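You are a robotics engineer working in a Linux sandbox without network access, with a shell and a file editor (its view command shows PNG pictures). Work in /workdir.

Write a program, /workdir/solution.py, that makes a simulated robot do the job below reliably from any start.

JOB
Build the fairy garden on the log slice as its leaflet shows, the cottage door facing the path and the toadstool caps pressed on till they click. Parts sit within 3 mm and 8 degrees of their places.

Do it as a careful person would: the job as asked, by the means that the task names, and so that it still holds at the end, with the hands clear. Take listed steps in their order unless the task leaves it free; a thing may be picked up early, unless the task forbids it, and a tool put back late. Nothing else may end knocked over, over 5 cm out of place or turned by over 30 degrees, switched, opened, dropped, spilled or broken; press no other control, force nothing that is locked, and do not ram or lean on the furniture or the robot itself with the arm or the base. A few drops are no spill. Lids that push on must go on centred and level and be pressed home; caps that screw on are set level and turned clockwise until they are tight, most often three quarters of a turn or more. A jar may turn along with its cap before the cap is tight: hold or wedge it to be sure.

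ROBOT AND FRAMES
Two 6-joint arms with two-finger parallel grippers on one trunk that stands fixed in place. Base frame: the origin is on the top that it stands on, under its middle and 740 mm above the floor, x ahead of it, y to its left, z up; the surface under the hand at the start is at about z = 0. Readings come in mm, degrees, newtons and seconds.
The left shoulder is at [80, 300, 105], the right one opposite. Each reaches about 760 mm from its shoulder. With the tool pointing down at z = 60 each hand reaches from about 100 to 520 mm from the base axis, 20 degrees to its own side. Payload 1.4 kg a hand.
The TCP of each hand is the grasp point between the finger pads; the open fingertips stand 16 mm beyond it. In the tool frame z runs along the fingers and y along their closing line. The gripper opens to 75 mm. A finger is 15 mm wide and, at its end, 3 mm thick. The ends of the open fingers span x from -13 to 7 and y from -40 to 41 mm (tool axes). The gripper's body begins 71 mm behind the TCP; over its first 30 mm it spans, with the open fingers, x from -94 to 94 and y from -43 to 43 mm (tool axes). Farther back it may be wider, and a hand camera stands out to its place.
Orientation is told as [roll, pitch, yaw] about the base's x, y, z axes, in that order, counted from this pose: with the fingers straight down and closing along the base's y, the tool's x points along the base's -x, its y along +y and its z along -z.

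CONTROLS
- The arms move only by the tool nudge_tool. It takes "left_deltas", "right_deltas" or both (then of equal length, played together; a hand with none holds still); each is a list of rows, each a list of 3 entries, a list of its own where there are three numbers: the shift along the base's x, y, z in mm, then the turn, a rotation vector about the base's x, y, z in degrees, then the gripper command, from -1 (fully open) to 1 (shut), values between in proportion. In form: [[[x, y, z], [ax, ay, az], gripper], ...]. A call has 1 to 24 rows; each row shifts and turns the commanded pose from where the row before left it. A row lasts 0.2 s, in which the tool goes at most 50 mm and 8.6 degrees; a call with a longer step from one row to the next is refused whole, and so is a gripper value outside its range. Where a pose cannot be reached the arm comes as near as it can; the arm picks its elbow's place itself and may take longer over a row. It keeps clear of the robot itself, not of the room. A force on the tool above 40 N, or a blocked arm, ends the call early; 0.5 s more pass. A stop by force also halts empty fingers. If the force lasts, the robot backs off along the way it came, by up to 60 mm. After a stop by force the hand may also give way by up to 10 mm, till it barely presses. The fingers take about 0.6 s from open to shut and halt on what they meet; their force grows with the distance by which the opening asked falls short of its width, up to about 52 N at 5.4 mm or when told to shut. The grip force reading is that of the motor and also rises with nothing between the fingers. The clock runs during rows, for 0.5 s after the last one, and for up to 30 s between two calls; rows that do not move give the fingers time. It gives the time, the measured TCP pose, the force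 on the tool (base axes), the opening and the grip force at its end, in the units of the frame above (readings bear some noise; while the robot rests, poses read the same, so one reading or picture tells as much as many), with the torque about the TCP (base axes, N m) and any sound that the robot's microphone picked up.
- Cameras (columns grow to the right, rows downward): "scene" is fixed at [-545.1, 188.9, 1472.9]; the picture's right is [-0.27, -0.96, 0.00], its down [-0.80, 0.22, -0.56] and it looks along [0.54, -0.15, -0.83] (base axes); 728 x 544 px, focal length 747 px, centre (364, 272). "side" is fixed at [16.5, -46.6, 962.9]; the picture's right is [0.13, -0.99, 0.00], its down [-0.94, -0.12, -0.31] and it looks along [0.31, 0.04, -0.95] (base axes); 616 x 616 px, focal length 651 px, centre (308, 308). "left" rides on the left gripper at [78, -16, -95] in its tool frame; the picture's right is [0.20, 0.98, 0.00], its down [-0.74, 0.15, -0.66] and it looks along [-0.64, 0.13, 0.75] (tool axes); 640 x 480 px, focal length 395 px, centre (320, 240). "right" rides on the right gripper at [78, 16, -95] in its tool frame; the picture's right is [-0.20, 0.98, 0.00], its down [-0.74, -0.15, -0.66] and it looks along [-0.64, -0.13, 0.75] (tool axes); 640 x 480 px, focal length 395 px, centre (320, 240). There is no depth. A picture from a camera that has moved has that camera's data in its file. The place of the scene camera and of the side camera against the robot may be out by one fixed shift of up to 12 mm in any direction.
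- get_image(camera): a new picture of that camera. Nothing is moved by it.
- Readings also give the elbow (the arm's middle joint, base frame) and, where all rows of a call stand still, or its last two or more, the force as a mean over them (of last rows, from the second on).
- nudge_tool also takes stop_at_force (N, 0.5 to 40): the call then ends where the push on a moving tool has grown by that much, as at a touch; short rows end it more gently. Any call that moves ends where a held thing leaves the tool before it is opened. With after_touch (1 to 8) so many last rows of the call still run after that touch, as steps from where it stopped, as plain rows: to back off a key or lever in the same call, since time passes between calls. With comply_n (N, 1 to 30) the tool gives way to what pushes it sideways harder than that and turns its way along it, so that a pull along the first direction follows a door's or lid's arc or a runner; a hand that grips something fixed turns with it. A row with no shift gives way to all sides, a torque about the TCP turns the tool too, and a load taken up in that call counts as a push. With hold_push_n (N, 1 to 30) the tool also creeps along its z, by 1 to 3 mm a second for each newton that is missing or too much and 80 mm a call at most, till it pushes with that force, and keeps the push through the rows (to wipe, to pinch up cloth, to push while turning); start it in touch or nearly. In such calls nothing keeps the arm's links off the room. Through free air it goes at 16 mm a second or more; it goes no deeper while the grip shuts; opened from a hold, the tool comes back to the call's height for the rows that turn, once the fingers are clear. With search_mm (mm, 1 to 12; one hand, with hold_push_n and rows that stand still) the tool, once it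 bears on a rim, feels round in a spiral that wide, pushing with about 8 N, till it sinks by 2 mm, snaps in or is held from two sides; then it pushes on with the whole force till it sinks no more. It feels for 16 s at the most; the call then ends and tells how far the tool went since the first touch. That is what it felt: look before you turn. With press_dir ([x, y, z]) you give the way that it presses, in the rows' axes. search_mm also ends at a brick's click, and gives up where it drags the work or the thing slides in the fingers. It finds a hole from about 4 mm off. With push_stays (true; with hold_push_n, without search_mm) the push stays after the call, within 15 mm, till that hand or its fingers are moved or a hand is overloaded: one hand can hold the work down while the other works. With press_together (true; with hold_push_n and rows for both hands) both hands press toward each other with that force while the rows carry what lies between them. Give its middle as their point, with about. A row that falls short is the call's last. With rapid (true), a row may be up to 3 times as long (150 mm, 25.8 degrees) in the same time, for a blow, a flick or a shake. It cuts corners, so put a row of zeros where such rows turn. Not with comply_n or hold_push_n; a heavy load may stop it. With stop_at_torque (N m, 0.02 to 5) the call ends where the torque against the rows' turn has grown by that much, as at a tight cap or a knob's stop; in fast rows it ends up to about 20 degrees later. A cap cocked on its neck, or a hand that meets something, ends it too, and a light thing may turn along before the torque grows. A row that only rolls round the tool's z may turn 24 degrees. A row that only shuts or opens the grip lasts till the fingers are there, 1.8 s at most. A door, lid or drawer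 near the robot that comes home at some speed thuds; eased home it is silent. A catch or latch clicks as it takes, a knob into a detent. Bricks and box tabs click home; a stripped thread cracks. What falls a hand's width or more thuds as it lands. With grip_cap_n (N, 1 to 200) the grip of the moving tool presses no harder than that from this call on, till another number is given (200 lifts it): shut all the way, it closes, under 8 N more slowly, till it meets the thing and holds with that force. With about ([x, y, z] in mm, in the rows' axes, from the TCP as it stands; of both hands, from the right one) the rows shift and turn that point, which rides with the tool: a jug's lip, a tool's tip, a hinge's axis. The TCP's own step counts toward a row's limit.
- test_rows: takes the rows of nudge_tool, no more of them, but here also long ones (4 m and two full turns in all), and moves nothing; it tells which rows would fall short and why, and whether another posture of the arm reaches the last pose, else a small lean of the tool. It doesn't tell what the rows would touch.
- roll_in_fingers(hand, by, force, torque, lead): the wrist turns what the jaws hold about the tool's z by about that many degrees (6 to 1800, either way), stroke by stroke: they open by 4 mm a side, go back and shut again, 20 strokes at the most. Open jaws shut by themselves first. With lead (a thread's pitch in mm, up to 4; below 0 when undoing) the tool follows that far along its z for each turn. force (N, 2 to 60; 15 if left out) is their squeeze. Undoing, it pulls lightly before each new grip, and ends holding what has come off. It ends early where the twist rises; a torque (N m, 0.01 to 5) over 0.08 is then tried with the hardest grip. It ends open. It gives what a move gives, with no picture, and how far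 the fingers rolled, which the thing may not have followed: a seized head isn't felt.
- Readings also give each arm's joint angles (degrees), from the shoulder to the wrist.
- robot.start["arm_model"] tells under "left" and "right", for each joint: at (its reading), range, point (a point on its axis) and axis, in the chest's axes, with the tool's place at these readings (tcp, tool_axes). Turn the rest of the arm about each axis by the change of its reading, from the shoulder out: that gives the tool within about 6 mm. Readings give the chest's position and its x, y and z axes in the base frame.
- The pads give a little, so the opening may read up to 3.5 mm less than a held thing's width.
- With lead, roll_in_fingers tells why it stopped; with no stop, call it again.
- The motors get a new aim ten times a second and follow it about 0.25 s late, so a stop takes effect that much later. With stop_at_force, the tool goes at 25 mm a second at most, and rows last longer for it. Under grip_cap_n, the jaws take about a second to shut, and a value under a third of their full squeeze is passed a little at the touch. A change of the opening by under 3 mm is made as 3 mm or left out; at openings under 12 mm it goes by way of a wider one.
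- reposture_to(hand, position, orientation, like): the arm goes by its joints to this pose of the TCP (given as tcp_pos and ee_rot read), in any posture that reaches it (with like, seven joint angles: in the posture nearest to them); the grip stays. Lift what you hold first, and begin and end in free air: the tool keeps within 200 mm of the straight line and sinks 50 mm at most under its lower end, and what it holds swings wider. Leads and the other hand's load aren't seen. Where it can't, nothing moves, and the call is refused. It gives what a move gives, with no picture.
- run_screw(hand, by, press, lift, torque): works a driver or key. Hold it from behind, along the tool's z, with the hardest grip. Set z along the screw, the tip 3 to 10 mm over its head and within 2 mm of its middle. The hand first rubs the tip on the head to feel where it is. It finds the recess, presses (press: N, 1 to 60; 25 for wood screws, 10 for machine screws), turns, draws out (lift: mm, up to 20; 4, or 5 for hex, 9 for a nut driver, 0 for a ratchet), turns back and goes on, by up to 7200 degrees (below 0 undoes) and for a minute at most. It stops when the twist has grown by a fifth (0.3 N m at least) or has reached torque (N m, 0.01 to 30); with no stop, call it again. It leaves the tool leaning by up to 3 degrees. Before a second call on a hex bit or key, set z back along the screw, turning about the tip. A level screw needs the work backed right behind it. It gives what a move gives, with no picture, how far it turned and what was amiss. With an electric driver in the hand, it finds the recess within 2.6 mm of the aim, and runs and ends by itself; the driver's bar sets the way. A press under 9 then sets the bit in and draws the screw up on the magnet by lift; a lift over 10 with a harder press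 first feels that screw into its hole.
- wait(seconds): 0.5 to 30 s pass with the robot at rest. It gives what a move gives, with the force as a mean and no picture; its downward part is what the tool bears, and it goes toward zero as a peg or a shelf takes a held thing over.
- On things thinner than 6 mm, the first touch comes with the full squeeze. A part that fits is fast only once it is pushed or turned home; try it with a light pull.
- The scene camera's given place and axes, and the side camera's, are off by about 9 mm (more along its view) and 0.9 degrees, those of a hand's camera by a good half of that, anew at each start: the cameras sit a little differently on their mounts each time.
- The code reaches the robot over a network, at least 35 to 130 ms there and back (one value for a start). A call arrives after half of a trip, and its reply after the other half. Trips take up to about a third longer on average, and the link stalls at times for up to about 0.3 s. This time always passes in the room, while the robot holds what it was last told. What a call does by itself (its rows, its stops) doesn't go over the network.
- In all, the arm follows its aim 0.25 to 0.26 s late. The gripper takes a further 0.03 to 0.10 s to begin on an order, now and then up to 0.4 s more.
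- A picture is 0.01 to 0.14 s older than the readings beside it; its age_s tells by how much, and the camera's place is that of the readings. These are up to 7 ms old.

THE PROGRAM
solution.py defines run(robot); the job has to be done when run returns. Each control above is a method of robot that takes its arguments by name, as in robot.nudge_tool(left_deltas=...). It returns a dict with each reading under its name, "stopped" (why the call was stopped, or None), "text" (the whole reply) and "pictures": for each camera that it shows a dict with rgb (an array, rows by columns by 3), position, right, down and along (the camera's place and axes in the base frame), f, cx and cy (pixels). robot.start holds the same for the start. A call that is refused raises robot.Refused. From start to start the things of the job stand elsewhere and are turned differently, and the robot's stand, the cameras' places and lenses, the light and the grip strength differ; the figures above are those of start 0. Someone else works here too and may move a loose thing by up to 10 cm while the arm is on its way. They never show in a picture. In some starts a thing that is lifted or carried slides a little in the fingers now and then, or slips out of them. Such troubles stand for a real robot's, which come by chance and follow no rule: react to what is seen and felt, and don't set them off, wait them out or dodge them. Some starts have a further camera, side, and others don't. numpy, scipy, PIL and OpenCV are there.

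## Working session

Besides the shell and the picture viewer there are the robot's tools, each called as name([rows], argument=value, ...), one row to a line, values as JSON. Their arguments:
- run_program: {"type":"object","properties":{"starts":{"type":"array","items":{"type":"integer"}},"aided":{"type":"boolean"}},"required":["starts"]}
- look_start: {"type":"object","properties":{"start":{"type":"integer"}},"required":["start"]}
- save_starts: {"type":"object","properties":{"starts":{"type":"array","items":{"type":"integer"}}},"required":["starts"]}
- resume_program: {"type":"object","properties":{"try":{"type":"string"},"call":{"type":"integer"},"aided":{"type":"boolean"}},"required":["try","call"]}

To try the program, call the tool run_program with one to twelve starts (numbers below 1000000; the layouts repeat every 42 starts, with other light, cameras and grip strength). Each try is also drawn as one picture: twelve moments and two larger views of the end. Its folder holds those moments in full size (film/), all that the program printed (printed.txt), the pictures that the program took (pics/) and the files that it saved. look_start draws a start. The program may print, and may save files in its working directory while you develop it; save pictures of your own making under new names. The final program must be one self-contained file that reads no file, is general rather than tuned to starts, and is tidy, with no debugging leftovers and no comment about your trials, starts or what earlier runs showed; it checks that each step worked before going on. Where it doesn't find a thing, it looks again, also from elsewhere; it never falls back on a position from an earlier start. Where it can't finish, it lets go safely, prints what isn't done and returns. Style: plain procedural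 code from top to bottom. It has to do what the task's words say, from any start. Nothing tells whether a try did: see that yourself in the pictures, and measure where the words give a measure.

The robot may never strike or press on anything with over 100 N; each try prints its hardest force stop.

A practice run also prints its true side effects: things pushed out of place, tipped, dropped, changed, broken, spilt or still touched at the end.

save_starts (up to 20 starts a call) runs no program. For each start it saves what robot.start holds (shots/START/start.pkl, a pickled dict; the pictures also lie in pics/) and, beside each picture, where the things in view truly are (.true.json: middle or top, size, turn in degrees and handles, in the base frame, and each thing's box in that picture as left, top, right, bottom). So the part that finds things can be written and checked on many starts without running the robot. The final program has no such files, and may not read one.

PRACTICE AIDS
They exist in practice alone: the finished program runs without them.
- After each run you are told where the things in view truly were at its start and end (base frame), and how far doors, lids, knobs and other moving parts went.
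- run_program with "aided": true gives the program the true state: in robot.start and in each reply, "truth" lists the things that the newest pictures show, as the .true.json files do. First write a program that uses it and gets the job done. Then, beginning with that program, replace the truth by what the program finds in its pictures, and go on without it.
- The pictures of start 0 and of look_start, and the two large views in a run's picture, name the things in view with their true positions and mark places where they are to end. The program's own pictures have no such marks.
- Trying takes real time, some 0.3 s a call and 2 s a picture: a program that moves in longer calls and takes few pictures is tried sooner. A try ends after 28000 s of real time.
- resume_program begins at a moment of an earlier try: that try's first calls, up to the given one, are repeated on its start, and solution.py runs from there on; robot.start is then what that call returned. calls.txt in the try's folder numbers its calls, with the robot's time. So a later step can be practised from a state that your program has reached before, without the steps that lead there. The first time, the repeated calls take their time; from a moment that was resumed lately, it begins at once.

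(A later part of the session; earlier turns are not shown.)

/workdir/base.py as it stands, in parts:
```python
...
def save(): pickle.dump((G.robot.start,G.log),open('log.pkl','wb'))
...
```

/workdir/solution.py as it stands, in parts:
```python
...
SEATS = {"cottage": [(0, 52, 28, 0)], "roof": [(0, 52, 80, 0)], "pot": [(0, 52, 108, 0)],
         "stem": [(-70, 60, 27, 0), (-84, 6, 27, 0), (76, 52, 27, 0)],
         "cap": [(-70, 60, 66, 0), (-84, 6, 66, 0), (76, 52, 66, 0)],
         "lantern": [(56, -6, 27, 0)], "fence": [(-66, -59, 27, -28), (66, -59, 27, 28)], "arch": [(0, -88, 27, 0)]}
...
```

run_program(starts=[105001,105004,105008,105011,105015,105018,105022,105025,105029,105032,105036,105039])

```text
start 105001: the program ran to its end; ended at 777 s after 727 calls; force stops 0; side effects: none; picture: runs/036_start105001/film.png
truly, at the start (base frame, mm): log slice middle [304.0, 60.0, 23.0], turned -140.0 degrees; fairy cottage middle [-7.0, -138.0, 30.0], turned 86.0 degrees; cottage roof middle [29.0, 148.0, 19.0], turned -51.0 degrees; chimney pot middle [488.0, 224.0, 17.0], turned 34.0 degrees; toy lantern middle [476.0, 386.0, 49.0], turned -137.0 degrees; toadstool stem middle [252.0, 230.0, 24.0], turned 59.0 degrees; toadstool stem middle [524.0, 119.0, 24.0], turned 66.0 degrees; toadstool stem middle [524.0, 323.0, 24.0], turned -64.0 degrees; picket fence middle [143.0, -80.0, 31.0], turned -147.0 degrees; picket fence middle [167.0, -117.0, 31.0], turned -147.0 degrees; rose arch middle [192.0, -154.0, 50.0], turned -147.0 degrees; toadstool cap middle [557.0, 177.0, 10.0], turned 31.0 degrees; toadstool cap middle [260.0, 402.0, 10.0], turned 178.0 degrees; toadstool cap middle [389.0, 482.0, 10.0], turned 88.0 degrees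; fairy garden leaflet middle [472.0, -215.0, 133.0], turned -136.0 degrees; fence holder middle [167.0, -117.0, 10.0], turned -147.0 degrees
truly, at the end (base frame, mm): log slice middle [304.0, 60.0, 23.0], turned -140.0 degrees; fairy cottage middle [337.0, 20.0, 58.0], turned -140.0 degrees; cottage roof middle [338.0, 21.0, 99.0], turned 40.0 degrees; chimney pot middle [337.0, 21.0, 125.0], turned -3.0 degrees; toy lantern middle [258.0, 28.0, 67.0], turned 156.0 degrees; toadstool stem middle [396.0, 58.0, 51.0], turned 146.0 degrees; toadstool stem middle [279.0, -29.0, 51.0], turned 54.0 degrees; toadstool stem middle [372.0, 109.0, 51.0], turned -97.0 degrees; picket fence middle [317.0, 147.0, 49.0], turned -168.0 degrees; picket fence middle [215.0, 62.0, 49.0], turned -112.0 degrees; rose arch middle [247.0, 127.0, 68.0], turned -140.0 degrees; toadstool cap middle [279.0, -29.0, 76.0], turned -1.0 degrees; toadstool cap middle [372.0, 109.0, 76.0], turned 113.0 degrees; toadstool cap middle [396.0, 58.0, 76.0], turned 52.0 degrees; peg holder middle [415.0, 329.0, 10.0], turned -137.0 degrees; fairy garden leaflet middle [472.0, -215.0, 133.0], turned -136.0 degrees
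The garden is built.

start 105004: the program ran to its end; ended at 884 s after 777 calls; force stops 0; side effects: none; picture: runs/036_start105004/film.png
truly, at the start (base frame, mm): log slice middle [351.0, 27.0, 23.0], turned -84.0 degrees; fairy cottage middle [41.0, -123.0, 30.0], turned -57.0 degrees; cottage roof middle [162.0, -113.0, 19.0], turned 79.0 degrees; chimney pot middle [312.0, 220.0, 17.0], turned -80.0 degrees; toy lantern middle [230.0, 392.0, 49.0], turned -91.0 degrees; toadstool stem middle [166.0, 374.0, 8.0], turned -78.0 degrees; toadstool stem middle [241.0, 489.0, 24.0], turned 66.0 degrees; toadstool stem middle [162.0, 188.0, 24.0], turned -94.0 degrees; picket fence middle [405.0, -173.0, 31.0], turned -102.0 degrees; picket fence middle [448.0, -182.0, 31.0], turned -102.0 degrees; rose arch middle [492.0, -192.0, 50.0], turned -102.0 degrees; toadstool cap middle [123.0, -19.0, 10.0], turned 100.0 degrees; toadstool cap middle [345.0, 266.0, 10.0], turned 83.0 degrees; toadstool cap middle [391.0, 212.0, 10.0], turned 103.0 degrees; fence holder middle [448.0, -182.0, 10.0], turned -102.0 degrees; peg holder middle [228.0, 308.0, 10.0], turned -91.0 degrees
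truly, at the end (base frame, mm): log slice middle [351.0, 27.0, 23.0], turned -84.0 degrees; fairy cottage middle [402.0, 32.0, 58.0], turned -84.0 degrees; cottage roof middle [402.0, 32.0, 99.0], turned 96.0 degrees; chimney pot middle [402.0, 32.0, 125.0], turned -76.0 degrees; toy lantern middle [351.0, -30.0, 67.0], turned -177.0 degrees; toadstool stem middle [410.0, -44.0, 51.0], turned 9.0 degrees; toadstool stem middle [404.0, 102.0, 51.0], turned -50.0 degrees; toadstool stem middle [349.0, 111.0, 51.0], turned -86.0 degrees; picket fence middle [285.0, 86.0, 49.0], turned -112.0 degrees; picket fence middle [299.0, -45.0, 49.0], turned -57.0 degrees; rose arch middle [263.0, 18.0, 68.0], turned -84.0 degrees; toadstool cap middle [349.0, 111.0, 76.0], turned 165.0 degrees; toadstool cap middle [404.0, 102.0, 76.0], turned 56.0 degrees; toadstool cap middle [410.0, -44.0, 76.0], turned 75.0 degrees; peg holder middle [228.0, 308.0, 10.0], turned -91.0 degrees; fence holder middle [448.0, -183.0, 10.0], turned -102.0 degrees
The garden is built.

start 105008: the program ran to its end; ended at 887 s after 787 calls; force stops 0; side effects: none; picture: runs/036_start105008/film.png
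truly, at the start (base frame, mm): log slice middle [343.0, 1.0, 23.0], turned -87.0 degrees; fairy cottage middle [113.0, 2.0, 30.0], turned 122.0 degrees; cottage roof middle [155.0, -157.0, 19.0], turned 36.0 degrees; chimney pot middle [198.0, 158.0, 17.0], turned 141.0 degrees; toy lantern middle [242.0, 389.0, 49.0], turned -90.0 degrees; toadstool stem middle [314.0, 475.0, 24.0], turned -22.0 degrees; toadstool stem middle [185.0, -74.0, 24.0], turned -99.0 degrees; toadstool stem middle [137.0, 335.0, 24.0], turned 66.0 degrees; picket fence middle [345.0, -230.0, 31.0], turned -108.0 degrees; picket fence middle [387.0, -243.0, 31.0], turned -108.0 degrees; rose arch middle [429.0, -257.0, 50.0], turned -108.0 degrees; toadstool cap middle [381.0, 236.0, 10.0], turned -96.0 degrees; toadstool cap middle [421.0, 464.0, 10.0], turned 137.0 degrees; toadstool cap middle [139.0, 160.0, 10.0], turned 87.0 degrees; fence holder middle [387.0, -243.0, 10.0], turned -108.0 degrees; thumb nut middle [292.0, 670.0, 7.0], turned -90.0 degrees
truly, at the end (base frame, mm): log slice middle [343.0, 1.0, 23.0], turned -87.0 degrees; fairy cottage middle [395.0, 4.0, 58.0], turned -87.0 degrees; cottage roof middle [395.0, 3.0, 99.0], turned 93.0 degrees; chimney pot middle [395.0, 3.0, 125.0], turned 114.0 degrees; toy lantern middle [340.0, -56.0, 67.0], turned 166.0 degrees; toadstool stem middle [344.0, 85.0, 51.0], turned -36.0 degrees; toadstool stem middle [398.0, 74.0, 51.0], turned -58.0 degrees; toadstool stem middle [399.0, -72.0, 51.0], turned -171.0 degrees; picket fence middle [280.0, 64.0, 49.0], turned -114.0 degrees; picket fence middle [287.0, -69.0, 49.0], turned -59.0 degrees; rose arch middle [254.0, -5.0, 68.0], turned -87.0 degrees; toadstool cap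 middle [398.0, 74.0, 76.0], turned -110.0 degrees; toadstool cap middle [344.0, 85.0, 76.0], turned 79.0 degrees; toadstool cap middle [399.0, -72.0, 76.0], turned -44.0 degrees; peg holder middle [242.0, 305.0, 10.0], turned -90.0 degrees; fence holder middle [386.0, -244.0, 10.0], turned -108.0 degrees
The garden is built.

start 105011: the program ran to its end; ended at 886 s after 765 calls; force stops 0; side effects: none; picture: runs/036_start105011/film.png
truly, at the start (base frame, mm): log slice middle [254.0, -85.0, 23.0], turned -74.0 degrees; fairy cottage middle [187.0, -324.0, 30.0], turned 121.0 degrees; cottage roof middle [350.0, -441.0, 19.0], turned 99.0 degrees; chimney pot middle [402.0, 202.0, 17.0], turned 158.0 degrees; toy lantern middle [219.0, 310.0, 49.0], turned -93.0 degrees; toadstool stem middle [363.0, 197.0, 24.0], turned -48.0 degrees; toadstool stem middle [118.0, 147.0, 24.0], turned -15.0 degrees; toadstool stem middle [511.0, 152.0, 24.0], turned 144.0 degrees; picket fence middle [364.0, -309.0, 31.0], turned -100.0 degrees; picket fence middle [407.0, -317.0, 31.0], turned -100.0 degrees; rose arch middle [451.0, -325.0, 50.0], turned -100.0 degrees; toadstool cap middle [452.0, 66.0, 10.0], turned -165.0 degrees; toadstool cap middle [437.0, 139.0, 10.0], turned 107.0 degrees; toadstool cap middle [509.0, 215.0, 10.0], turned -127.0 degrees; fence holder middle [407.0, -317.0, 10.0], turned -100.0 degrees; peg holder middle [215.0, 227.0, 10.0], turned -93.0 degrees
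truly, at the end (base frame, mm): log slice middle [254.0, -85.0, 23.0], turned -74.0 degrees; fairy cottage middle [303.0, -71.0, 58.0], turned -74.0 degrees; cottage roof middle [304.0, -72.0, 99.0], turned 106.0 degrees; chimney pot middle [304.0, -72.0, 125.0], turned 58.0 degrees; toy lantern middle [264.0, -140.0, 67.0], turned 149.0 degrees; toadstool stem middle [292.0, -1.0, 51.0], turned 123.0 degrees; toadstool stem middle [236.0, -3.0, 51.0], turned -87.0 degrees; toadstool stem middle [325.0, -143.0, 51.0], turned 91.0 degrees; picket fence middle [178.0, -38.0, 49.0], turned -101.0 degrees; picket fence middle [215.0, -165.0, 49.0], turned -47.0 degrees; rose arch middle [169.0, -109.0, 68.0], turned -73.0 degrees; toadstool cap middle [325.0, -143.0, 76.0], turned -159.0 degrees; toadstool cap middle [292.0, -1.0, 76.0], turned 7.0 degrees; toadstool cap middle [236.0, -3.0, 76.0], turned 150.0 degrees; peg holder middle [215.0, 227.0, 10.0], turned -93.0 degrees; fence holder middle [406.0, -317.0, 10.0], turned -101.0 degrees
Setback: the roof isn't where it was
The garden is built.

start 105015: the program ran to its end; ended at 938 s after 792 calls; force stops 0; side effects: none; picture: runs/036_start105015/film.png
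truly, at the start (base frame, mm): log slice middle [332.0, -110.0, 23.0], turned -90.0 degrees; fairy cottage middle [157.0, -273.0, 30.0], turned 34.0 degrees; cottage roof middle [301.0, -445.0, 19.0], turned -50.0 degrees; chimney pot middle [297.0, 244.0, 17.0], turned -118.0 degrees; toy lantern middle [169.0, 238.0, 49.0], turned -87.0 degrees; toadstool stem middle [237.0, 143.0, 24.0], turned -22.0 degrees; toadstool stem middle [247.0, 258.0, 24.0], turned 52.0 degrees; toadstool stem middle [244.0, 52.0, 24.0], turned 62.0 degrees; picket fence middle [430.0, -301.0, 31.0], turned -95.0 degrees; picket fence middle [474.0, -305.0, 31.0], turned -95.0 degrees; rose arch middle [518.0, -308.0, 50.0], turned -95.0 degrees; toadstool cap middle [321.0, 107.0, 10.0], turned 153.0 degrees; toadstool cap middle [381.0, 107.0, 10.0], turned -143.0 degrees; toadstool cap middle [303.0, 313.0, 10.0], turned 53.0 degrees; fence holder middle [474.0, -305.0, 10.0], turned -95.0 degrees; handle bar middle [382.0, 540.0, 32.0], turned -84.0 degrees
truly, at the end (base frame, mm): log slice middle [332.0, -110.0, 23.0], turned -90.0 degrees; fairy cottage middle [384.0, -109.0, 58.0], turned -90.0 degrees; cottage roof middle [384.0, -109.0, 99.0], turned 90.0 degrees; chimney pot middle [384.0, -109.0, 125.0], turned -89.0 degrees; toy lantern middle [326.0, -166.0, 67.0], turned 164.0 degrees; toadstool stem middle [338.0, -26.0, 51.0], turned -37.0 degrees; toadstool stem middle [384.0, -186.0, 51.0], turned 59.0 degrees; toadstool stem middle [392.0, -40.0, 51.0], turned 30.0 degrees; picket fence middle [273.0, -44.0, 49.0], turned -118.0 degrees; picket fence middle [273.0, -176.0, 49.0], turned -62.0 degrees; rose arch middle [244.0, -110.0, 68.0], turned -90.0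 degrees; toadstool cap middle [392.0, -40.0, 76.0], turned 152.0 degrees; toadstool cap middle [338.0, -26.0, 76.0], turned 157.0 degrees; toadstool cap middle [384.0, -186.0, 76.0], turned -142.0 degrees; thumb nut middle [292.0, 520.0, 7.0], turned -90.0 degrees; peg holder middle [174.0, 154.0, 10.0], turned -87.0 degrees
Setback: the right arm would meet the robot itself
Setback: the cap isn't where it was
The garden is built.

start 105018: the program ran to its end; ended at 970 s after 766 calls; force stops 0; side effects: none; picture: runs/036_start105018/film.png
truly, at the start (base frame, mm): log slice middle [349.0, -108.0, 23.0], turned -96.0 degrees; fairy cottage middle [182.0, -299.0, 30.0], turned 65.0 degrees; cottage roof middle [334.0, -441.0, 19.0], turned 80.0 degrees; chimney pot middle [158.0, 226.0, 17.0], turned 149.0 degrees; toy lantern middle [124.0, 171.0, 49.0], turned -78.0 degrees; toadstool stem middle [144.0, 338.0, 24.0], turned -179.0 degrees; toadstool stem middle [110.0, -82.0, 24.0], turned 56.0 degrees; toadstool stem middle [224.0, 50.0, 24.0], turned 6.0 degrees; picket fence middle [334.0, -334.0, 31.0], turned -92.0 degrees; picket fence middle [378.0, -336.0, 31.0], turned -92.0 degrees; rose arch middle [422.0, -338.0, 50.0], turned -92.0 degrees; toadstool cap middle [143.0, -219.0, 10.0], turned -123.0 degrees; toadstool cap middle [365.0, 181.0, 10.0], turned -36.0 degrees; toadstool cap middle [290.0, 405.0, 10.0], turned 111.0 degrees; fence holder middle [378.0, -336.0, 10.0], turned -92.0 degrees; handle bar middle [382.0, 590.0, 32.0], turned -84.0 degrees
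truly, at the end (base frame, mm): log slice middle [349.0, -108.0, 23.0], turned -96.0 degrees; fairy cottage middle [401.0, -113.0, 58.0], turned -96.0 degrees; cottage roof middle [401.0, -113.0, 99.0], turned -96.0 degrees; chimney pot middle [401.0, -113.0, 125.0], turned 54.0 degrees; toy lantern middle [337.0, -163.0, 67.0], turned -174.0 degrees; toadstool stem middle [392.0, -189.0, 51.0], turned -130.0 degrees; toadstool stem middle [364.0, -24.0, 51.0], turned 35.0 degrees; toadstool stem middle [416.0, -44.0, 51.0], turned 44.0 degrees; picket fence middle [297.0, -36.0, 49.0], turned -124.0 degrees; picket fence middle [283.0, -167.0, 49.0], turned -69.0 degrees; rose arch middle [261.0, -98.0, 68.0], turned -96.0 degrees; toadstool cap middle [392.0, -189.0, 76.0], turned -158.0 degrees; toadstool cap middle [416.0, -44.0, 76.0], turned -134.0 degrees; toadstool cap middle [364.0, -24.0, 76.0], turned -45.0 degrees; fence holder middle [378.0, -336.0, 10.0], turned -93.0 degrees; peg holder middle [141.0, 89.0, 10.0], turned -78.0 degrees
Setback: the left arm would meet the robot itself
Setback: the left arm would meet the robot itself
The garden is built.

start 105022: the program ran to its end; ended at 831 s after 748 calls; force stops 0; side effects: none; picture: runs/036_start105022/film.png
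truly, at the start (base frame, mm): log slice middle [357.0, -191.0, 23.0], turned -94.0 degrees; fairy cottage middle [208.0, -406.0, 30.0], turned -174.0 degrees; cottage roof middle [278.0, -565.0, 19.0], turned -125.0 degrees; chimney pot middle [351.0, 253.0, 17.0], turned -96.0 degrees; toy lantern middle [136.0, 66.0, 49.0], turned -105.0 degrees; toadstool stem middle [290.0, -14.0, 24.0], turned -164.0 degrees; toadstool stem middle [201.0, 64.0, 8.0], turned -104.0 degrees; toadstool stem middle [292.0, 150.0, 24.0], turned -104.0 degrees; picket fence middle [355.0, -385.0, 31.0], turned -95.0 degrees; picket fence middle [399.0, -389.0, 31.0], turned -95.0 degrees; rose arch middle [442.0, -393.0, 50.0], turned -95.0 degrees; toadstool cap middle [417.0, 123.0, 10.0], turned 55.0 degrees; toadstool cap middle [434.0, 0.0, 10.0], turned -113.0 degrees; toadstool cap middle [227.0, 224.0, 10.0], turned -177.0 degrees; fence holder middle [399.0, -389.0, 10.0], turned -95.0 degrees; handle bar middle [382.0, 490.0, 32.0], turned -84.0 degrees
truly, at the end (base frame, mm): log slice middle [357.0, -191.0, 23.0], turned -94.0 degrees; fairy cottage middle [409.0, -194.0, 58.0], turned -94.0 degrees; cottage roof middle [409.0, -195.0, 99.0], turned 86.0 degrees; chimney pot middle [409.0, -194.0, 125.0], turned -118.0 degrees; toy lantern middle [348.0, -246.0, 67.0], turned 176.0 degrees; toadstool stem middle [422.0, -124.0, 51.0], turned 176.0 degrees; toadstool stem middle [404.0, -269.0, 51.0], turned -45.0 degrees; toadstool stem middle [369.0, -107.0, 51.0], turned -113.0 degrees; picket fence middle [302.0, -121.0, 49.0], turned -121.0 degrees; picket fence middle [294.0, -253.0, 49.0], turned -66.0 degrees; rose arch middle [269.0, -184.0, 68.0],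 turned -94.0 degrees; toadstool cap middle [369.0, -107.0, 76.0], turned 36.0 degrees; toadstool cap middle [422.0, -124.0, 76.0], turned -104.0 degrees; toadstool cap middle [404.0, -269.0, 76.0], turned 133.0 degrees; thumb nut middle [292.0, 470.0, 7.0], turned -90.0 degrees; fence holder middle [398.0, -389.0, 10.0], turned -96.0 degrees
The garden is built.

start 105025: the program ran to its end; ended at 900 s after 757 calls; force stops 0; side effects: none; picture: runs/036_start105025/film.png
truly, at the start (base frame, mm): log slice middle [265.0, -195.0, 23.0], turned 90.0 degrees; fairy cottage middle [249.0, -397.0, 30.0], turned 174.0 degrees; cottage roof middle [211.0, -533.0, 19.0], turned 85.0 degrees; chimney pot middle [202.0, 72.0, 17.0], turned -101.0 degrees; toy lantern middle [263.0, 191.0, 49.0], turned -90.0 degrees; toadstool stem middle [416.0, 86.0, 24.0], turned -123.0 degrees; toadstool stem middle [77.0, 85.0, 24.0], turned -60.0 degrees; toadstool stem middle [234.0, -30.0, 24.0], turned -22.0 degrees; picket fence middle [353.0, -414.0, 31.0], turned -84.0 degrees; picket fence middle [397.0, -409.0, 31.0], turned -84.0 degrees; rose arch middle [440.0, -405.0, 50.0], turned -84.0 degrees; toadstool cap middle [335.0, -8.0, 10.0], turned 21.0 degrees; toadstool cap middle [153.0, 15.0, 10.0], turned -13.0 degrees; toadstool cap middle [111.0, 167.0, 10.0], turned -53.0 degrees; fence holder middle [397.0, -409.0, 10.0], turned -84.0 degrees; fairy garden leaflet middle [591.0, -226.0, 133.0], turned -94.0 degrees
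truly, at the end (base frame, mm): log slice middle [265.0, -195.0, 23.0], turned 90.0 degrees; fairy cottage middle [213.0, -195.0, 58.0], turned 91.0 degrees; cottage roof middle [212.0, -196.0, 99.0], turned -89.0 degrees; chimney pot middle [213.0, -196.0, 125.0], turned -144.0 degrees; toy lantern middle [271.0, -139.0, 67.0], turned -154.0 degrees; toadstool stem middle [213.0, -119.0, 51.0], turned -126.0 degrees; toadstool stem middle [260.0, -279.0, 51.0], turned -167.0 degrees; toadstool stem middle [206.0, -265.0, 51.0], turned -25.0 degrees; picket fence middle [324.0, -261.0, 49.0], turned 62.0 degrees; picket fence middle [324.0, -129.0, 49.0], turned 118.0 degrees; rose arch middle [353.0, -194.0, 68.0], turned 91.0 degrees; toadstool cap middle [260.0, -279.0, 76.0], turned 37.0 degrees; toadstool cap middle [206.0, -265.0, 76.0], turned -41.0 degrees; toadstool cap middle [213.0, -119.0, 76.0], turned 140.0 degrees; fence holder middle [396.0, -409.0, 10.0], turned -84.0 degrees; handle bar middle [382.0, 490.0, 32.0], turned -84.0 degrees
Setback: the cap isn't where it was
The garden is built.

start 105029: the program ran to its end; ended at 814 s after 731 calls; force stops 0; side effects: none; picture: runs/036_start105029/film.png
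truly, at the start (base frame, mm): log slice middle [281.0, -189.0, 23.0], turned 86.0 degrees; fairy cottage middle [298.0, -506.0, 30.0], turned 6.0 degrees; cottage roof middle [114.0, -490.0, 19.0], turned -115.0 degrees; chimney pot middle [186.0, 106.0, 17.0], turned 36.0 degrees; toy lantern middle [242.0, 189.0, 49.0], turned -90.0 degrees; toadstool stem middle [348.0, 88.0, 24.0], turned 98.0 degrees; toadstool stem middle [275.0, 276.0, 24.0], turned -94.0 degrees; toadstool stem middle [153.0, 18.0, 24.0], turned 112.0 degrees; picket fence middle [310.0, -389.0, 31.0], turned -96.0 degrees; picket fence middle [353.0, -394.0, 31.0], turned -96.0 degrees; rose arch middle [397.0, -399.0, 50.0], turned -96.0 degrees; toadstool cap middle [352.0, 201.0, 10.0], turned 125.0 degrees; toadstool cap middle [527.0, 73.0, 10.0], turned 101.0 degrees; toadstool cap middle [359.0, 27.0, 10.0], turned -137.0 degrees; fence holder middle [353.0, -394.0, 10.0], turned -96.0 degrees; fairy garden leaflet middle [587.0, -190.0, 133.0], turned -94.0 degrees
truly, at the end (base frame, mm): log slice middle [281.0, -189.0, 23.0], turned 86.0 degrees; fairy cottage middle [229.0, -186.0, 58.0], turned 86.0 degrees; cottage roof middle [228.0, -187.0, 99.0], turned 86.0 degrees; chimney pot middle [228.0, -187.0, 125.0], turned -4.0 degrees; toy lantern middle [291.0, -134.0, 67.0], turned -138.0 degrees; toadstool stem middle [270.0, -273.0, 51.0], turned 39.0 degrees; toadstool stem middle [235.0, -110.0, 51.0], turned -134.0 degrees; toadstool stem middle [217.0, -255.0, 51.0], turned 89.0 degrees; picket fence middle [335.0, -259.0, 49.0], turned 58.0 degrees; picket fence middle [344.0, -127.0, 49.0], turned 113.0 degrees; rose arch middle [369.0, -195.0, 68.0], turned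 -94.0 degrees; toadstool cap middle [270.0, -273.0, 76.0], turned 44.0 degrees; toadstool cap middle [235.0, -110.0, 76.0], turned 96.0 degrees; toadstool cap middle [217.0, -255.0, 76.0], turned -108.0 degrees; fence holder middle [354.0, -394.0, 10.0], turned -96.0 degrees; thumb nut middle [292.0, 470.0, 7.0], turned -90.0 degrees
The garden is built.

start 105032: the program ran to its end; ended at 738 s after 694 calls; force stops 0; side effects: none; picture: runs/036_start105032/film.png
truly, at the start (base frame, mm): log slice middle [337.0, -288.0, 23.0], turned -90.0 degrees; fairy cottage middle [199.0, -660.0, 30.0], turned -71.0 degrees; cottage roof middle [149.0, -505.0, 19.0], turned -10.0 degrees; chimney pot middle [127.0, 176.0, 17.0], turned 123.0 degrees; toy lantern middle [255.0, 93.0, 49.0], turned -90.0 degrees; toadstool stem middle [462.0, -136.0, 24.0], turned -179.0 degrees; toadstool stem middle [163.0, -157.0, 24.0], turned 141.0 degrees; toadstool stem middle [89.0, 63.0, 24.0], turned 10.0 degrees; picket fence middle [307.0, -534.0, 31.0], turned -91.0 degrees; picket fence middle [351.0, -535.0, 31.0], turned -91.0 degrees; rose arch middle [395.0, -535.0, 50.0], turned -91.0 degrees; toadstool cap middle [324.0, 116.0, 10.0], turned -141.0 degrees; toadstool cap middle [383.0, -48.0, 10.0], turned -141.0 degrees; toadstool cap middle [373.0, 35.0, 10.0], turned -10.0 degrees; handle bar middle [382.0, 390.0, 32.0], turned -84.0 degrees; thumb nut middle [292.0, 370.0, 7.0], turned -90.0 degrees
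truly, at the end (base frame, mm): log slice middle [337.0, -288.0, 23.0], turned -90.0 degrees; fairy cottage middle [389.0, -288.0, 58.0], turned -90.0 degrees; cottage roof middle [388.0, -288.0, 99.0], turned 90.0 degrees; chimney pot middle [388.0, -288.0, 125.0], turned 32.0 degrees; toy lantern middle [331.0, -345.0, 67.0], turned -165.0 degrees; toadstool stem middle [389.0, -364.0, 51.0], turned -164.0 degrees; toadstool stem middle [398.0, -218.0, 51.0], turned 155.0 degrees; toadstool stem middle [344.0, -204.0, 51.0], turned -51.0 degrees; picket fence middle [278.0, -354.0, 49.0], turned -62.0 degrees; picket fence middle [278.0, -222.0, 49.0], turned -118.0 degrees; rose arch middle [249.0, -288.0, 68.0], turned -90.0 degrees; toadstool cap middle [389.0, -364.0, 76.0], turned 126.0 degrees; toadstool cap middle [398.0, -218.0, 76.0], turned -137.0 degrees; toadstool cap middle [344.0, -204.0, 76.0], turned -42.0 degrees; thumb nut middle [292.0, 370.0, 7.0], turned -90.0 degrees; thumb nut middle [292.0, 450.0, 7.0], turned -90.0 degrees
The garden is built.

start 105036: the program ran to its end; ended at 815 s after 751 calls; force stops 0; side effects: none; picture: runs/036_start105036/film.png
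truly, at the start (base frame, mm): log slice middle [346.0, -169.0, 23.0], turned -82.0 degrees; fairy cottage middle [290.0, -450.0, 30.0], turned 13.0 degrees; cottage roof middle [176.0, -522.0, 19.0], turned -108.0 degrees; chimney pot middle [344.0, 30.0, 17.0], turned -44.0 degrees; toy lantern middle [220.0, 172.0, 49.0], turned -89.0 degrees; toadstool stem middle [297.0, 29.0, 24.0], turned -59.0 degrees; toadstool stem middle [104.0, 168.0, 24.0], turned -40.0 degrees; toadstool stem middle [170.0, 265.0, 24.0], turned -24.0 degrees; picket fence middle [418.0, -406.0, 31.0], turned -117.0 degrees; picket fence middle [457.0, -426.0, 31.0], turned -117.0 degrees; rose arch middle [497.0, -446.0, 50.0], turned -117.0 degrees; toadstool cap middle [424.0, 164.0, 10.0], turned 91.0 degrees; toadstool cap middle [310.0, 194.0, 10.0], turned -167.0 degrees; toadstool cap middle [439.0, 102.0, 10.0], turned -63.0 degrees; fence holder middle [457.0, -426.0, 10.0], turned -117.0 degrees; handle bar middle [382.0, 490.0, 32.0], turned -84.0 degrees
truly, at the end (base frame, mm): log slice middle [346.0, -169.0, 23.0], turned -82.0 degrees; fairy cottage middle [397.0, -161.0, 58.0], turned -82.0 degrees; cottage roof middle [397.0, -162.0, 99.0], turned -82.0 degrees; chimney pot middle [397.0, -161.0, 125.0], turned -65.0 degrees; toy lantern middle [348.0, -225.0, 67.0], turned -157.0 degrees; toadstool stem middle [396.0, -91.0, 51.0], turned -108.0 degrees; toadstool stem middle [340.0, -85.0, 51.0], turned -48.0 degrees; toadstool stem middle [408.0, -237.0, 51.0], turned -61.0 degrees; picket fence middle [278.0, -112.0, 49.0], turned -109.0 degrees; picket fence middle [296.0, -242.0, 49.0], turned -53.0 degrees; rose arch middle [258.0, -181.0, 68.0], turned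 -82.0 degrees; toadstool cap middle [396.0, -91.0, 76.0], turned 54.0 degrees; toadstool cap middle [340.0, -85.0, 76.0], turned -171.0 degrees; toadstool cap middle [408.0, -237.0, 76.0], turned -84.0 degrees; thumb nut middle [292.0, 470.0, 7.0], turned -90.0 degrees; handle bar middle [382.0, 490.0, 32.0], turned -84.0 degrees
The garden is built.

start 105039: the program ran to its end; ended at 823 s after 707 calls; force stops 0; side effects: none; picture: runs/036_start105039/film.png
truly, at the start (base frame, mm): log slice middle [256.0, 36.0, 23.0], turned 86.0 degrees; fairy cottage middle [72.0, -152.0, 30.0], turned 121.0 degrees; cottage roof middle [161.0, -211.0, 19.0], turned -46.0 degrees; chimney pot middle [399.0, 308.0, 17.0], turned 93.0 degrees; toy lantern middle [278.0, 380.0, 49.0], turned -103.0 degrees; toadstool stem middle [386.0, 473.0, 24.0], turned 120.0 degrees; toadstool stem middle [399.0, 428.0, 24.0], turned 157.0 degrees; toadstool stem middle [462.0, 94.0, 24.0], turned -65.0 degrees; picket fence middle [325.0, -196.0, 31.0], turned -77.0 degrees; picket fence middle [367.0, -186.0, 31.0], turned -77.0 degrees; rose arch middle [410.0, -176.0, 50.0], turned -77.0 degrees; toadstool cap middle [427.0, 262.0, 10.0], turned -5.0 degrees; toadstool cap middle [456.0, 182.0, 10.0], turned 161.0 degrees; toadstool cap middle [144.0, 212.0, 10.0], turned -38.0 degrees; fence holder middle [367.0, -186.0, 10.0], turned -77.0 degrees; peg holder middle [258.0, 299.0, 10.0], turned -103.0 degrees
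truly, at the end (base frame, mm): log slice middle [256.0, 36.0, 23.0], turned 86.0 degrees; fairy cottage middle [203.0, 39.0, 58.0], turned 86.0 degrees; cottage roof middle [202.0, 39.0, 99.0], turned -94.0 degrees; chimney pot middle [203.0, 39.0, 125.0], turned 30.0 degrees; toy lantern middle [266.0, 91.0, 67.0], turned -170.0 degrees; toadstool stem middle [243.0, -48.0, 51.0], turned 87.0 degrees; toadstool stem middle [190.0, -29.0, 51.0], turned 50.0 degrees; toadstool stem middle [210.0, 115.0, 51.0], turned -51.0 degrees; picket fence middle [309.0, -35.0, 49.0], turned -123.0 degrees; picket fence middle [319.0, 97.0, 49.0], turned -66.0 degrees; rose arch middle [344.0, 28.0, 68.0], turned -94.0 degrees; toadstool cap middle [243.0, -48.0, 76.0], turned -42.0 degrees; toadstool cap middle [210.0, 115.0, 76.0], turned -11.0 degrees; toadstool cap middle [190.0, -29.0, 76.0], turned -109.0 degrees; peg holder middle [258.0, 299.0, 10.0], turned -103.0 degrees; fence holder middle [368.0, -186.0, 10.0], turned -77.0 degrees
The garden is built.
```

```bash
cd /workdir; grep -n -A12 "^SEATS" solution.py; cat > t60.py <<'EOF'
import numpy as np
# start: slice, cottage, roof, pot, lantern, stems x3, fences x2, arch, caps x3  (x, y, z, yaw)
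D={
105001:[(304,60,23,-140),(337,20,58,-140),(338,21,99,40),(337,21,125,-3),(258,28,67,156),(396,58,51,0),(279,-29,51,0),(372,109,51,0),(317,147,49,-168),(215,62,49,-112),(247,127,68,-140),(279,-29,76,0),(372,109,76,0),(396,58,76,0)],
105004:[(351,27,23,-84),(402,32,58,-84),(402,32,99,96),(402,32,125,0),(351,-30,67,-177),(410,-44,51,0),(404,102,51,0),(349,111,51,0),(285,86,49,-112),(299,-45,49,-57),(263,18,68,-84),(349,111,76,0),(404,102,76,0),(410,-44,76,0)],
105008:[(343,1,23,-87),(395,4,58,-87),(395,3,99,93),(395,3,125,0),(340,-56,67,166),(344,85,51,0),(398,74,51,0),(399,-72,51,0),(280,64,49,-114),(287,-69,49,-59),(254,-5,68,-87),(398,74,76,0),(344,85,76,0),(399,-72,76,0)],
105011:[(254,-85,23,-74),(303,-71,58,-74),(304,-72,99,106),(304,-72,125,0),(264,-140,67,149),(292,-1,51,0),(236,-3,51,0),(325,-143,51,0),(178,-38,49,-101),(215,-165,49,-47),(169,-109,68,-73),(325,-143,76,0),(292,-1,76,0),(236,-3,76,0)],
105015:[(332,-110,23,-90),(384,-109,58,-90),(384,-109,99,90),(384,-109,125,0),(326,-166,67,164),(338,-26,51,0),(384,-186,51,0),(392,-40,51,0),(273,-44,49,-118),(273,-176,49,-62),(244,-110,68,-90),(392,-40,76,0),(338,-26,76,0),(384,-186,76,0)],
105018:[(349,-108,23,-96),(401,-113,58,-96),(401,-113,99,-96),(401,-113,125,0),(337,-163,67,-174),(392,-189,51,0),(364,-24,51,0),(416,-44,51,0),(297,-36,49,-124),(283,-167,49,-69),(261,-98,68,-96),(392,-189,76,0),(416,-44,76,0),(364,-24,76,0)],
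105022:[(357,-191,23,-94),(409,-194,58,-94),(409,-195,99,86),(409,-194,125,0),(348,-246,67,176),(422,-124,51,0),(404,-269,51,0),(369,-107,51,0),(302,-121,49,-121),(294,-253,49,-66),(269,-184,68,-94),(369,-107,76,0),(422,-124,76,0),(404,-269,76,0)],
105025:[(265,-195,23,90),(213,-195,58,91),(212,-196,99,-89),(213,-196,125,0),(271,-139,67,-154),(213,-119,51,0),(260,-279,51,0),(206,-265,51,0),(324,-261,49,62),(324,-129,49,118),(353,-194,68,91),(260,-279,76,0),(206,-265,76,0),(213,-119,76,0)],
105029:[(281,-189,23,86),(229,-186,58,86),(228,-187,99,86),(228,-187,125,0),(291,-134,67,-138),(270,-273,51,0),(235,-110,51,0),(217,-255,51,0),(335,-259,49,58),(344,-127,49,113),(369,-195,68,-94),(270,-273,76,0),(235,-110,76,0),(217,-255,76,0)],
105032:[(337,-288,23,-90),(389,-288,58,-90),(388,-288,99,90),(388,-288,125,0),(331,-345,67,-165),(389,-364,51,0),(398,-218,51,0),(344,-204,51,0),(278,-354,49,-62),(278,-222,49,-118),(249,-288,68,-90),(389,-364,76,0),(398,-218,76,0),(344,-204,76,0)],
105036:[(346,-169,23,-82),(397,-161,58,-82),(397,-162,99,-82),(397,-161,125,0),(348,-225,67,-157),(396,-91,51,0),(340,-85,51,0),(408,-237,51,0),(278,-112,49,-109),(296,-242,49,-53),(258,-181,68,-82),(396,-91,76,0),(340,-85,76,0),(408,-237,76,0)],
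105039:[(256,36,23,86),(203,39,58,86),(202,39,99,-94),(203,39,125,0),(266,91,67,-170),(243,-48,51,0),(190,-29,51,0),(210,115,51,0),(309,-35,49,-123),(319,97,49,-66),(344,28,68,-94),(243,-48,76,0),(210,115,76,0),(190,-29,76,0)],
}
import solution as S
names="cottage roof pot lantern stem stem stem fence fence arch cap cap cap".split()
print({k:(type(v)) for k,v in S.SEATS.items()} if isinstance(S.SEATS,dict) else S.SEATS)
for s,rows in D.items():
    o=np.array(rows[0],float); a=np.radians(o[3]); R=np.array([[np.cos(a),np.sin(a)],[-np.sin(a),np.cos(a)]])
    print(s,' '.join('%s(%.0f,%.0f|%.0f)'%(n[:4],*(R@(np.array(r[:2])-o[:2])),((r[3]-o[3]+90)%180-90) if n in('cottage','roof','fence','arch','lantern') else 0) for n,r in zip(names,rows[1:])))
EOF
python3 t60.py
```

```text
361:SEATS = {"cottage": [(0, 52, 28, 0)], "roof": [(0, 52, 80, 0)], "pot": [(0, 52, 108, 0)],
362-         "stem": [(-70, 60, 27, 0), (-84, 6, 27, 0), (76, 52, 27, 0)],
363-         "cap": [(-70, 60, 66, 0), (-84, 6, 66, 0), (76, 52, 66, 0)],
364-         "lantern": [(56, -6, 27, 0)], "fence": [(-66, -59, 27, -28), (66, -59, 27, 28)], "arch": [(0, -88, 27, 0)]}
365-ARCH_RIMS = list(zip(half_round(18, 55, 7), half_round(26, 55, 7)))
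366-
367-PIECES = {
368-    "slice": [lathe("bark", (121, 0), (121, 36.2), sides=32), lathe("rings", (112, 34), (112, 36.8), sides=32)]
369-    + [hole(seat[:2], 5.2, 37) for seat in SEATS["stem"]] + [hole(SEATS["lantern"][0][:2], 4.2, 37)]
370-    + [hole(carry(frame(turn * Z, (x, y, 0)), [peg * X])[0, :2], 3.3, 37)
371-       for x, y, _, turn in SEATS["fence"] + SEATS["arch"] for peg in (-22, 22)]
372-    + [stone(number) for number in range(4)]
373-    + [lathe("leaf", (r, 36), (r, 38 + 0.6 * r), (r / 2, 38 + r), at=(x, y), sides=8)
{'cottage': <class 'list'>, 'roof': <class 'list'>, 'pot': <class 'list'>, 'stem': <class 'list'>, 'cap': <class 'list'>, 'lantern': <class 'list'>, 'fence': <class 'list'>, 'arch': <class 'list'>}
105001 cott(0,52|0) roof(-1,52|0) pot(-0,51|0) lant(56,-5|-64) stem(-69,61|0) stem(76,52|0) stem(-84,6|0) fenc(-66,-58|-28) fenc(67,-59|28) arch(1,-88|0) cap(76,52|0) cap(-84,6|0) cap(-69,61|0)
105004 cott(0,51|0) roof(0,51|0) pot(0,51|0) lant(57,-6|87) stem(77,51|0) stem(-69,61|0) stem(-84,7|0) fenc(-66,-59|-28) fenc(66,-59|27) arch(-0,-88|0) cap(-84,7|0) cap(-69,61|0) cap(77,51|0)
105008 cott(-0,52|0) roof(1,52|0) pot(1,52|0) lant(57,-6|73) stem(-84,5|0) stem(-70,59|0) stem(76,52|0) fenc(-66,-60|-27) fenc(67,-60|28) arch(1,-89|0) cap(-70,59|0) cap(-84,5|0) cap(76,52|0)
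105011 cott(0,51|0) roof(1,52|0) pot(1,52|0) lant(56,-6|43) stem(-70,60|0) stem(-84,5|0) stem(75,52|0) fenc(-66,-60|-27) fenc(66,-60|27) arch(-0,-88|1) cap(75,52|0) cap(-70,60|0) cap(-84,5|0)
105015 cott(-1,52|0) roof(-1,52|0) pot(-1,52|0) lant(56,-6|74) stem(-84,6|0) stem(76,52|0) stem(-70,60|0) fenc(-66,-59|-28) fenc(66,-59|28) arch(-0,-88|0) cap(-70,60|0) cap(-84,6|0) cap(76,52|0)
105018 cott(-0,52|0) roof(-0,52|0) pot(-0,52|0) lant(56,-6|-78) stem(76,51|0) stem(-85,6|0) stem(-71,60|0) fenc(-66,-59|-28) fenc(66,-59|27) arch(-1,-89|0) cap(76,51|0) cap(-71,60|0) cap(-85,6|0)
105022 cott(-1,52|0) roof(0,52|0) pot(-1,52|0) lant(55,-5|-90) stem(-71,60|0) stem(75,52|0) stem(-85,6|0) fenc(-66,-60|-27) fenc(66,-59|28) arch(-1,-88|0) cap(-85,6|0) cap(-71,60|0) cap(75,52|0)
105025 cott(-0,52|1) roof(-1,53|1) pot(-1,52|0) lant(56,-6|-64) stem(76,52|0) stem(-84,5|0) stem(-70,59|0) fenc(-66,-59|-28) fenc(66,-59|28) arch(1,-88|1) cap(-84,5|0) cap(-70,59|0) cap(76,52|0)
105029 cott(-1,52|0) roof(-2,53|0) pot(-2,53|0) lant(56,-6|-44) stem(-85,5|0) stem(76,51|0) stem(-70,59|0) fenc(-66,-59|-28) fenc(66,-59|27) arch(0,-88|0) cap(-85,5|0) cap(76,51|0) cap(-70,59|0)
105032 cott(0,52|0) roof(0,51|0) pot(0,51|0) lant(57,-6|-75) stem(76,52|0) stem(-70,61|0) stem(-84,7|0) fenc(66,-59|28) fenc(-66,-59|-28) arch(-0,-88|0) cap(76,52|0) cap(-70,61|0) cap(-84,7|0)
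105036 cott(-1,52|0) roof(0,51|0) pot(-1,52|0) lant(56,-6|-75) stem(-70,60|0) stem(-84,6|0) stem(76,52|0) fenc(-66,-59|-27) fenc(65,-60|29) arch(-0,-89|0) cap(-70,60|0) cap(-84,6|0) cap(76,52|0)
105039 cott(-1,53|0) roof(-1,54|0) pot(-1,53|0) lant(56,-6|-76) stem(-85,7|0) stem(-69,61|0) stem(76,51|0) fenc(-67,-58|-29) fenc(65,-59|28) arch(-2,-88|0) cap(-85,7|0) cap(76,51|0) cap(-69,61|0)
```

View /workdir/runs/036_start105018/film.png

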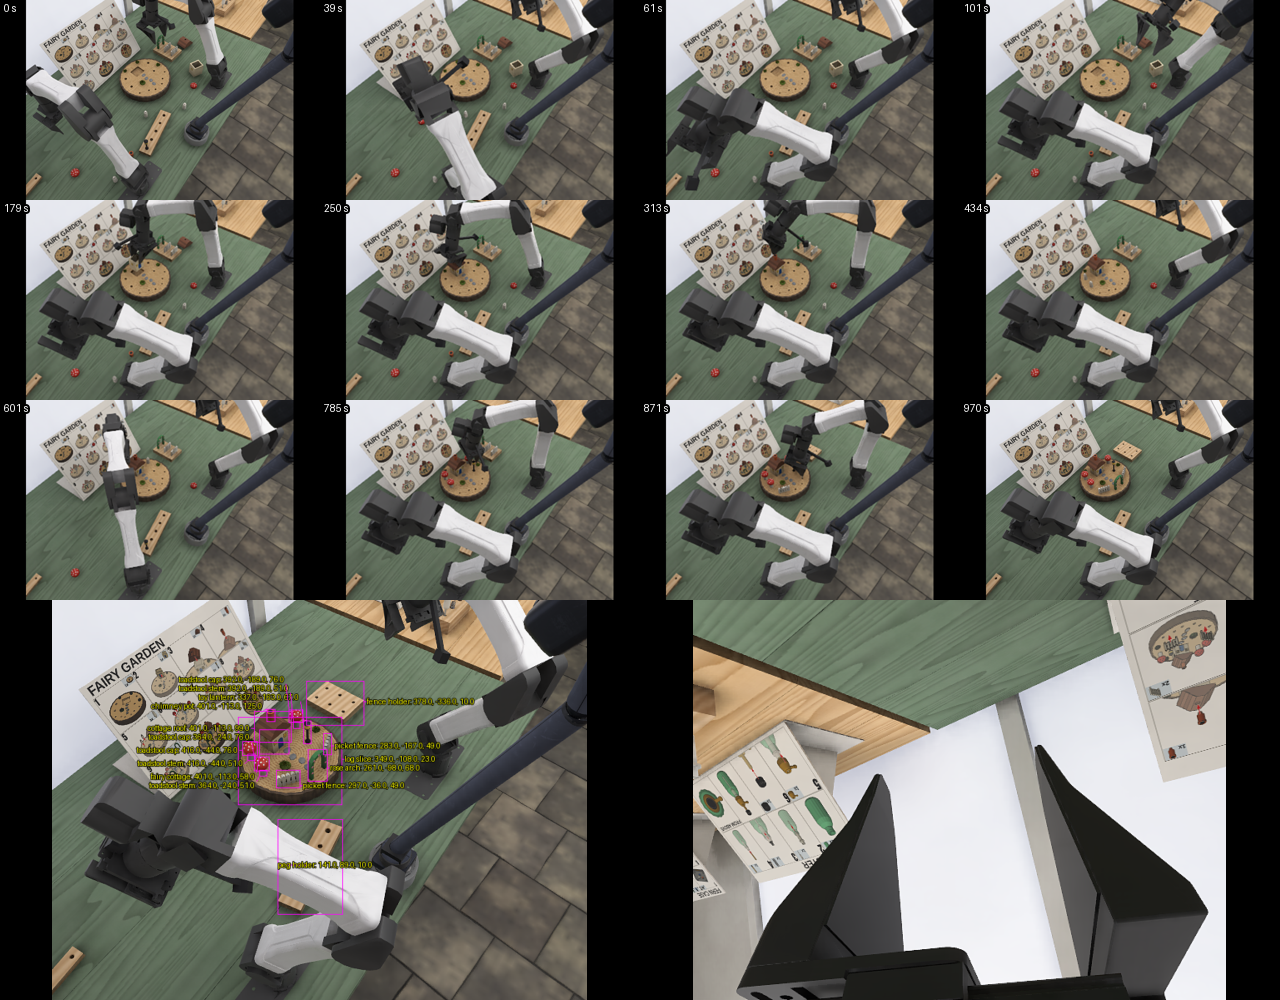

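```bash
cd /workdir; grep -n -A6 '"lantern": \[lathe\|"pot": \[lathe' solution.py | head -40; ls runs/036_start105018/film | head -20; ls runs/036_start105018/pics | wc -l; ls runs/036_start105018/pics | tail -50 | head -50; ls; ls v | head -50
```

```text
382:    "pot": [lathe("orange", (2.7, 0), (3.7, 1), (3.7, 10)), lathe("orange", (7.4, 10), (7, 30.2)),
383-            lathe("orange", (8.5, 30.2), (8.5, 34)), lathe("black", (5.35, 33), (5.35, 34.1))],
384-    "stem": [lathe("white", (3.5, 0), (4.85, 1.3), (4.85, 11)), lathe("white", (8.5, 11), (7.2, 39)),
385-             lathe("white", (4, 39), (4, 45.7), (2.7, 47))],
386-    "cap": [lathe("red", (16.1, 0), (16.1, 8.1), (14.7, 11.5), (12.3, 14.5), (8.5, 17), (4, 18.4), (1, 19), sides=32)],
387:    "lantern": [lathe("black", (2.8, 0), (3.8, 1), (3.8, 11)), lathe("black", (7, 11), (2.8, 20.6)),
388-                lathe("black", (2.8, 20.6), (2.8, 57.6), sides=16), lathe("black", (6.9, 57.6), (6.9, 60.4)),
389-                lathe("yellow", (6.9, 60.4), (6.8, 71.5)), lathe("black", (7.9, 71.5), (7.9, 73.4), (1.8, 79.5))],
390-    "fence": pegs("white") + [block("white", (-22, 22), (-1.8, 1.8), (z - 2.5, z + 2.5)) for z in (18, 32)]
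391-    + [prism("white", [(x - 4, 11.5), (x + 4, 11.5), (x + 4, 42.4), (x, 46.5), (x - 4, 42.4)], (-3.4, 3.4))
392-       for x in range(-22, 23, 11)],
393-    "arch": pegs("green") + [block("green", (18 * side, 26 * side), (-5, 5), (11, 55)) for side in (1, -1)]
00_0s.png
01_39s.png
02_61s.png
03_101s.png
04_179s.png
05_250s.png
06_313s.png
07_434s.png
08_601s.png
09_785s.png
10_871s.png
11_970s.png
298
685_right.json
685_right.png
689_right.json
689_right.png
696_right.json
696_right.png
701_right.json
701_right.png
708_right.json
708_right.png
712_right.json
712_right.png
719_right.json
719_right.png
725_right.json
725_right.png
729_right.json
729_right.png
733_right.json
733_right.png
737_right.json
737_right.png
742_right.json
742_right.png
748_right.json
748_right.png
753_right.json
753_right.png
760_right.json
760_right.png
764_right.json
764_right.png
771_right.json
771_right.png
777_right.json
777_right.png
781_right.json
781_right.png
785_right.json
785_right.png
792_right.json
792_right.png
797_right.json
797_right.png
803_right.json
803_right.png
810_right.json
810_right.png
816_left.json
816_left.png
__pycache__
a.log
b.log
base.py
build.sh
cal1.pkl
cal1.py
cal2.pkl
cal2.py
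cal3.pkl
cal3.py
cal4.py
cal5.pkl
cal5.py
cf.py
col1.py
colfit.py
data.py
dbg.py
dl.py
e1.py
e10.py
e11.py
e12.py
e2.py
e3.py
e4.py
e5.py
e6.py
e7.py
e8.py
e9.py
ed.py
final.py
final.sh
fing1.py
fing2.pkl
fing2.py
fitfk.py
fitshape.py
fv.py
grid.py
grips.py
hand.py
jumps.py
lag.py
lag2.py
mock.py
mock2.py
mont.py
off.py
off2.py
old
pics
ps.log
pv.py
rect.py
redo.py
rp.py
runs
shots
show.py
shp.py
slips.py
solution.py
solution_dev.py
src
src_ctx10
src_ctx11
src_ctx12
src_ctx13
src_ctx3
src_ctx4
src_ctx5
src_ctx6
src_ctx7
src_ctx8
src_ctx9
st.py
start0
stiff.py
survey.py
survey.txt
sv.py
sweep.py
t.py
t1.py
t10.py
t11.py
t12.py
t13.py
t14.py
t15.py
t16.py
t17.py
t18.py
t19.py
t2.py
t20.py
t21.py
t22.py
t23.py
t24.py
t25.py
t26.py
t27.py
t28.py
t29.py
t3.py
t30.py
t31.py
t32.py
t33.py
t34.py
t35.py
t36.py
t37.py
t38.py
t39.py
t4.py
t40.py
t41.py
t42.py
t43.py
t44.py
t45.py
t46.py
t47.py
t48.py
t49.py
t5.py
t50.py
t51.py
t52.py
t53.py
t6.py
t60.py
t7.py
t8.py
t9.py
tr.py
v
a.png
a0.png
a1.png
b.png
before.log
before1.txt
before2.txt
br
casts.npy
col0.pkl
col17.pkl
j17.pkl
job0.pkl
job1.pkl
job14.pkl
job17.pkl
job19.pkl
job2.pkl
job21.pkl
job24.pkl
job3.pkl
job30.pkl
job34.pkl
job4.pkl
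job700040.pkl
lay0.pkl
lay1.pkl
lay10.pkl
lay11.pkl
lay12.pkl
lay13.pkl
lay14.pkl
lay15.pkl
lay16.pkl
lay17.pkl
lay18.pkl
lay19.pkl
lay2.pkl
lay20.pkl
lay21.pkl
lay22.pkl
lay23.pkl
lay24.pkl
lay25.pkl
lay26.pkl
lay27.pkl
lay28.pkl
lay29.pkl
lay3.pkl
lay30.pkl
```

```bash
cd /workdir; python3 - <<'EOF'
from PIL import Image
ims=[Image.open('runs/036_start105018/pics/%s_right.png'%n).convert('RGB') for n in (748,781,803,810)]
o=Image.new('RGB',(1280,960))
for i,m in enumerate(ims): o.paste(m,(640*(i%2),480*(i//2)))
o.save('v/endcheck.png')
EOF
grep -H -v "^$" runs/036_*/printed.txt; cmp final.py solution.py && echo same
```

```text
runs/036_start105001/printed.txt:The garden is built.
runs/036_start105004/printed.txt:The garden is built.
runs/036_start105008/printed.txt:The garden is built.
runs/036_start105011/printed.txt:Setback: the roof isn't where it was
runs/036_start105011/printed.txt:The garden is built.
runs/036_start105015/printed.txt:Setback: the right arm would meet the robot itself
runs/036_start105015/printed.txt:Setback: the cap isn't where it was
runs/036_start105015/printed.txt:The garden is built.
runs/036_start105018/printed.txt:Setback: the left arm would meet the robot itself
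runs/036_start105018/printed.txt:Setback: the left arm would meet the robot itself
runs/036_start105018/printed.txt:The garden is built.
runs/036_start105022/printed.txt:The garden is built.
runs/036_start105025/printed.txt:Setback: the cap isn't where it was
runs/036_start105025/printed.txt:The garden is built.
runs/036_start105029/printed.txt:The garden is built.
runs/036_start105032/printed.txt:The garden is built.
runs/036_start105036/printed.txt:The garden is built.
runs/036_start105039/printed.txt:The garden is built.
same
```

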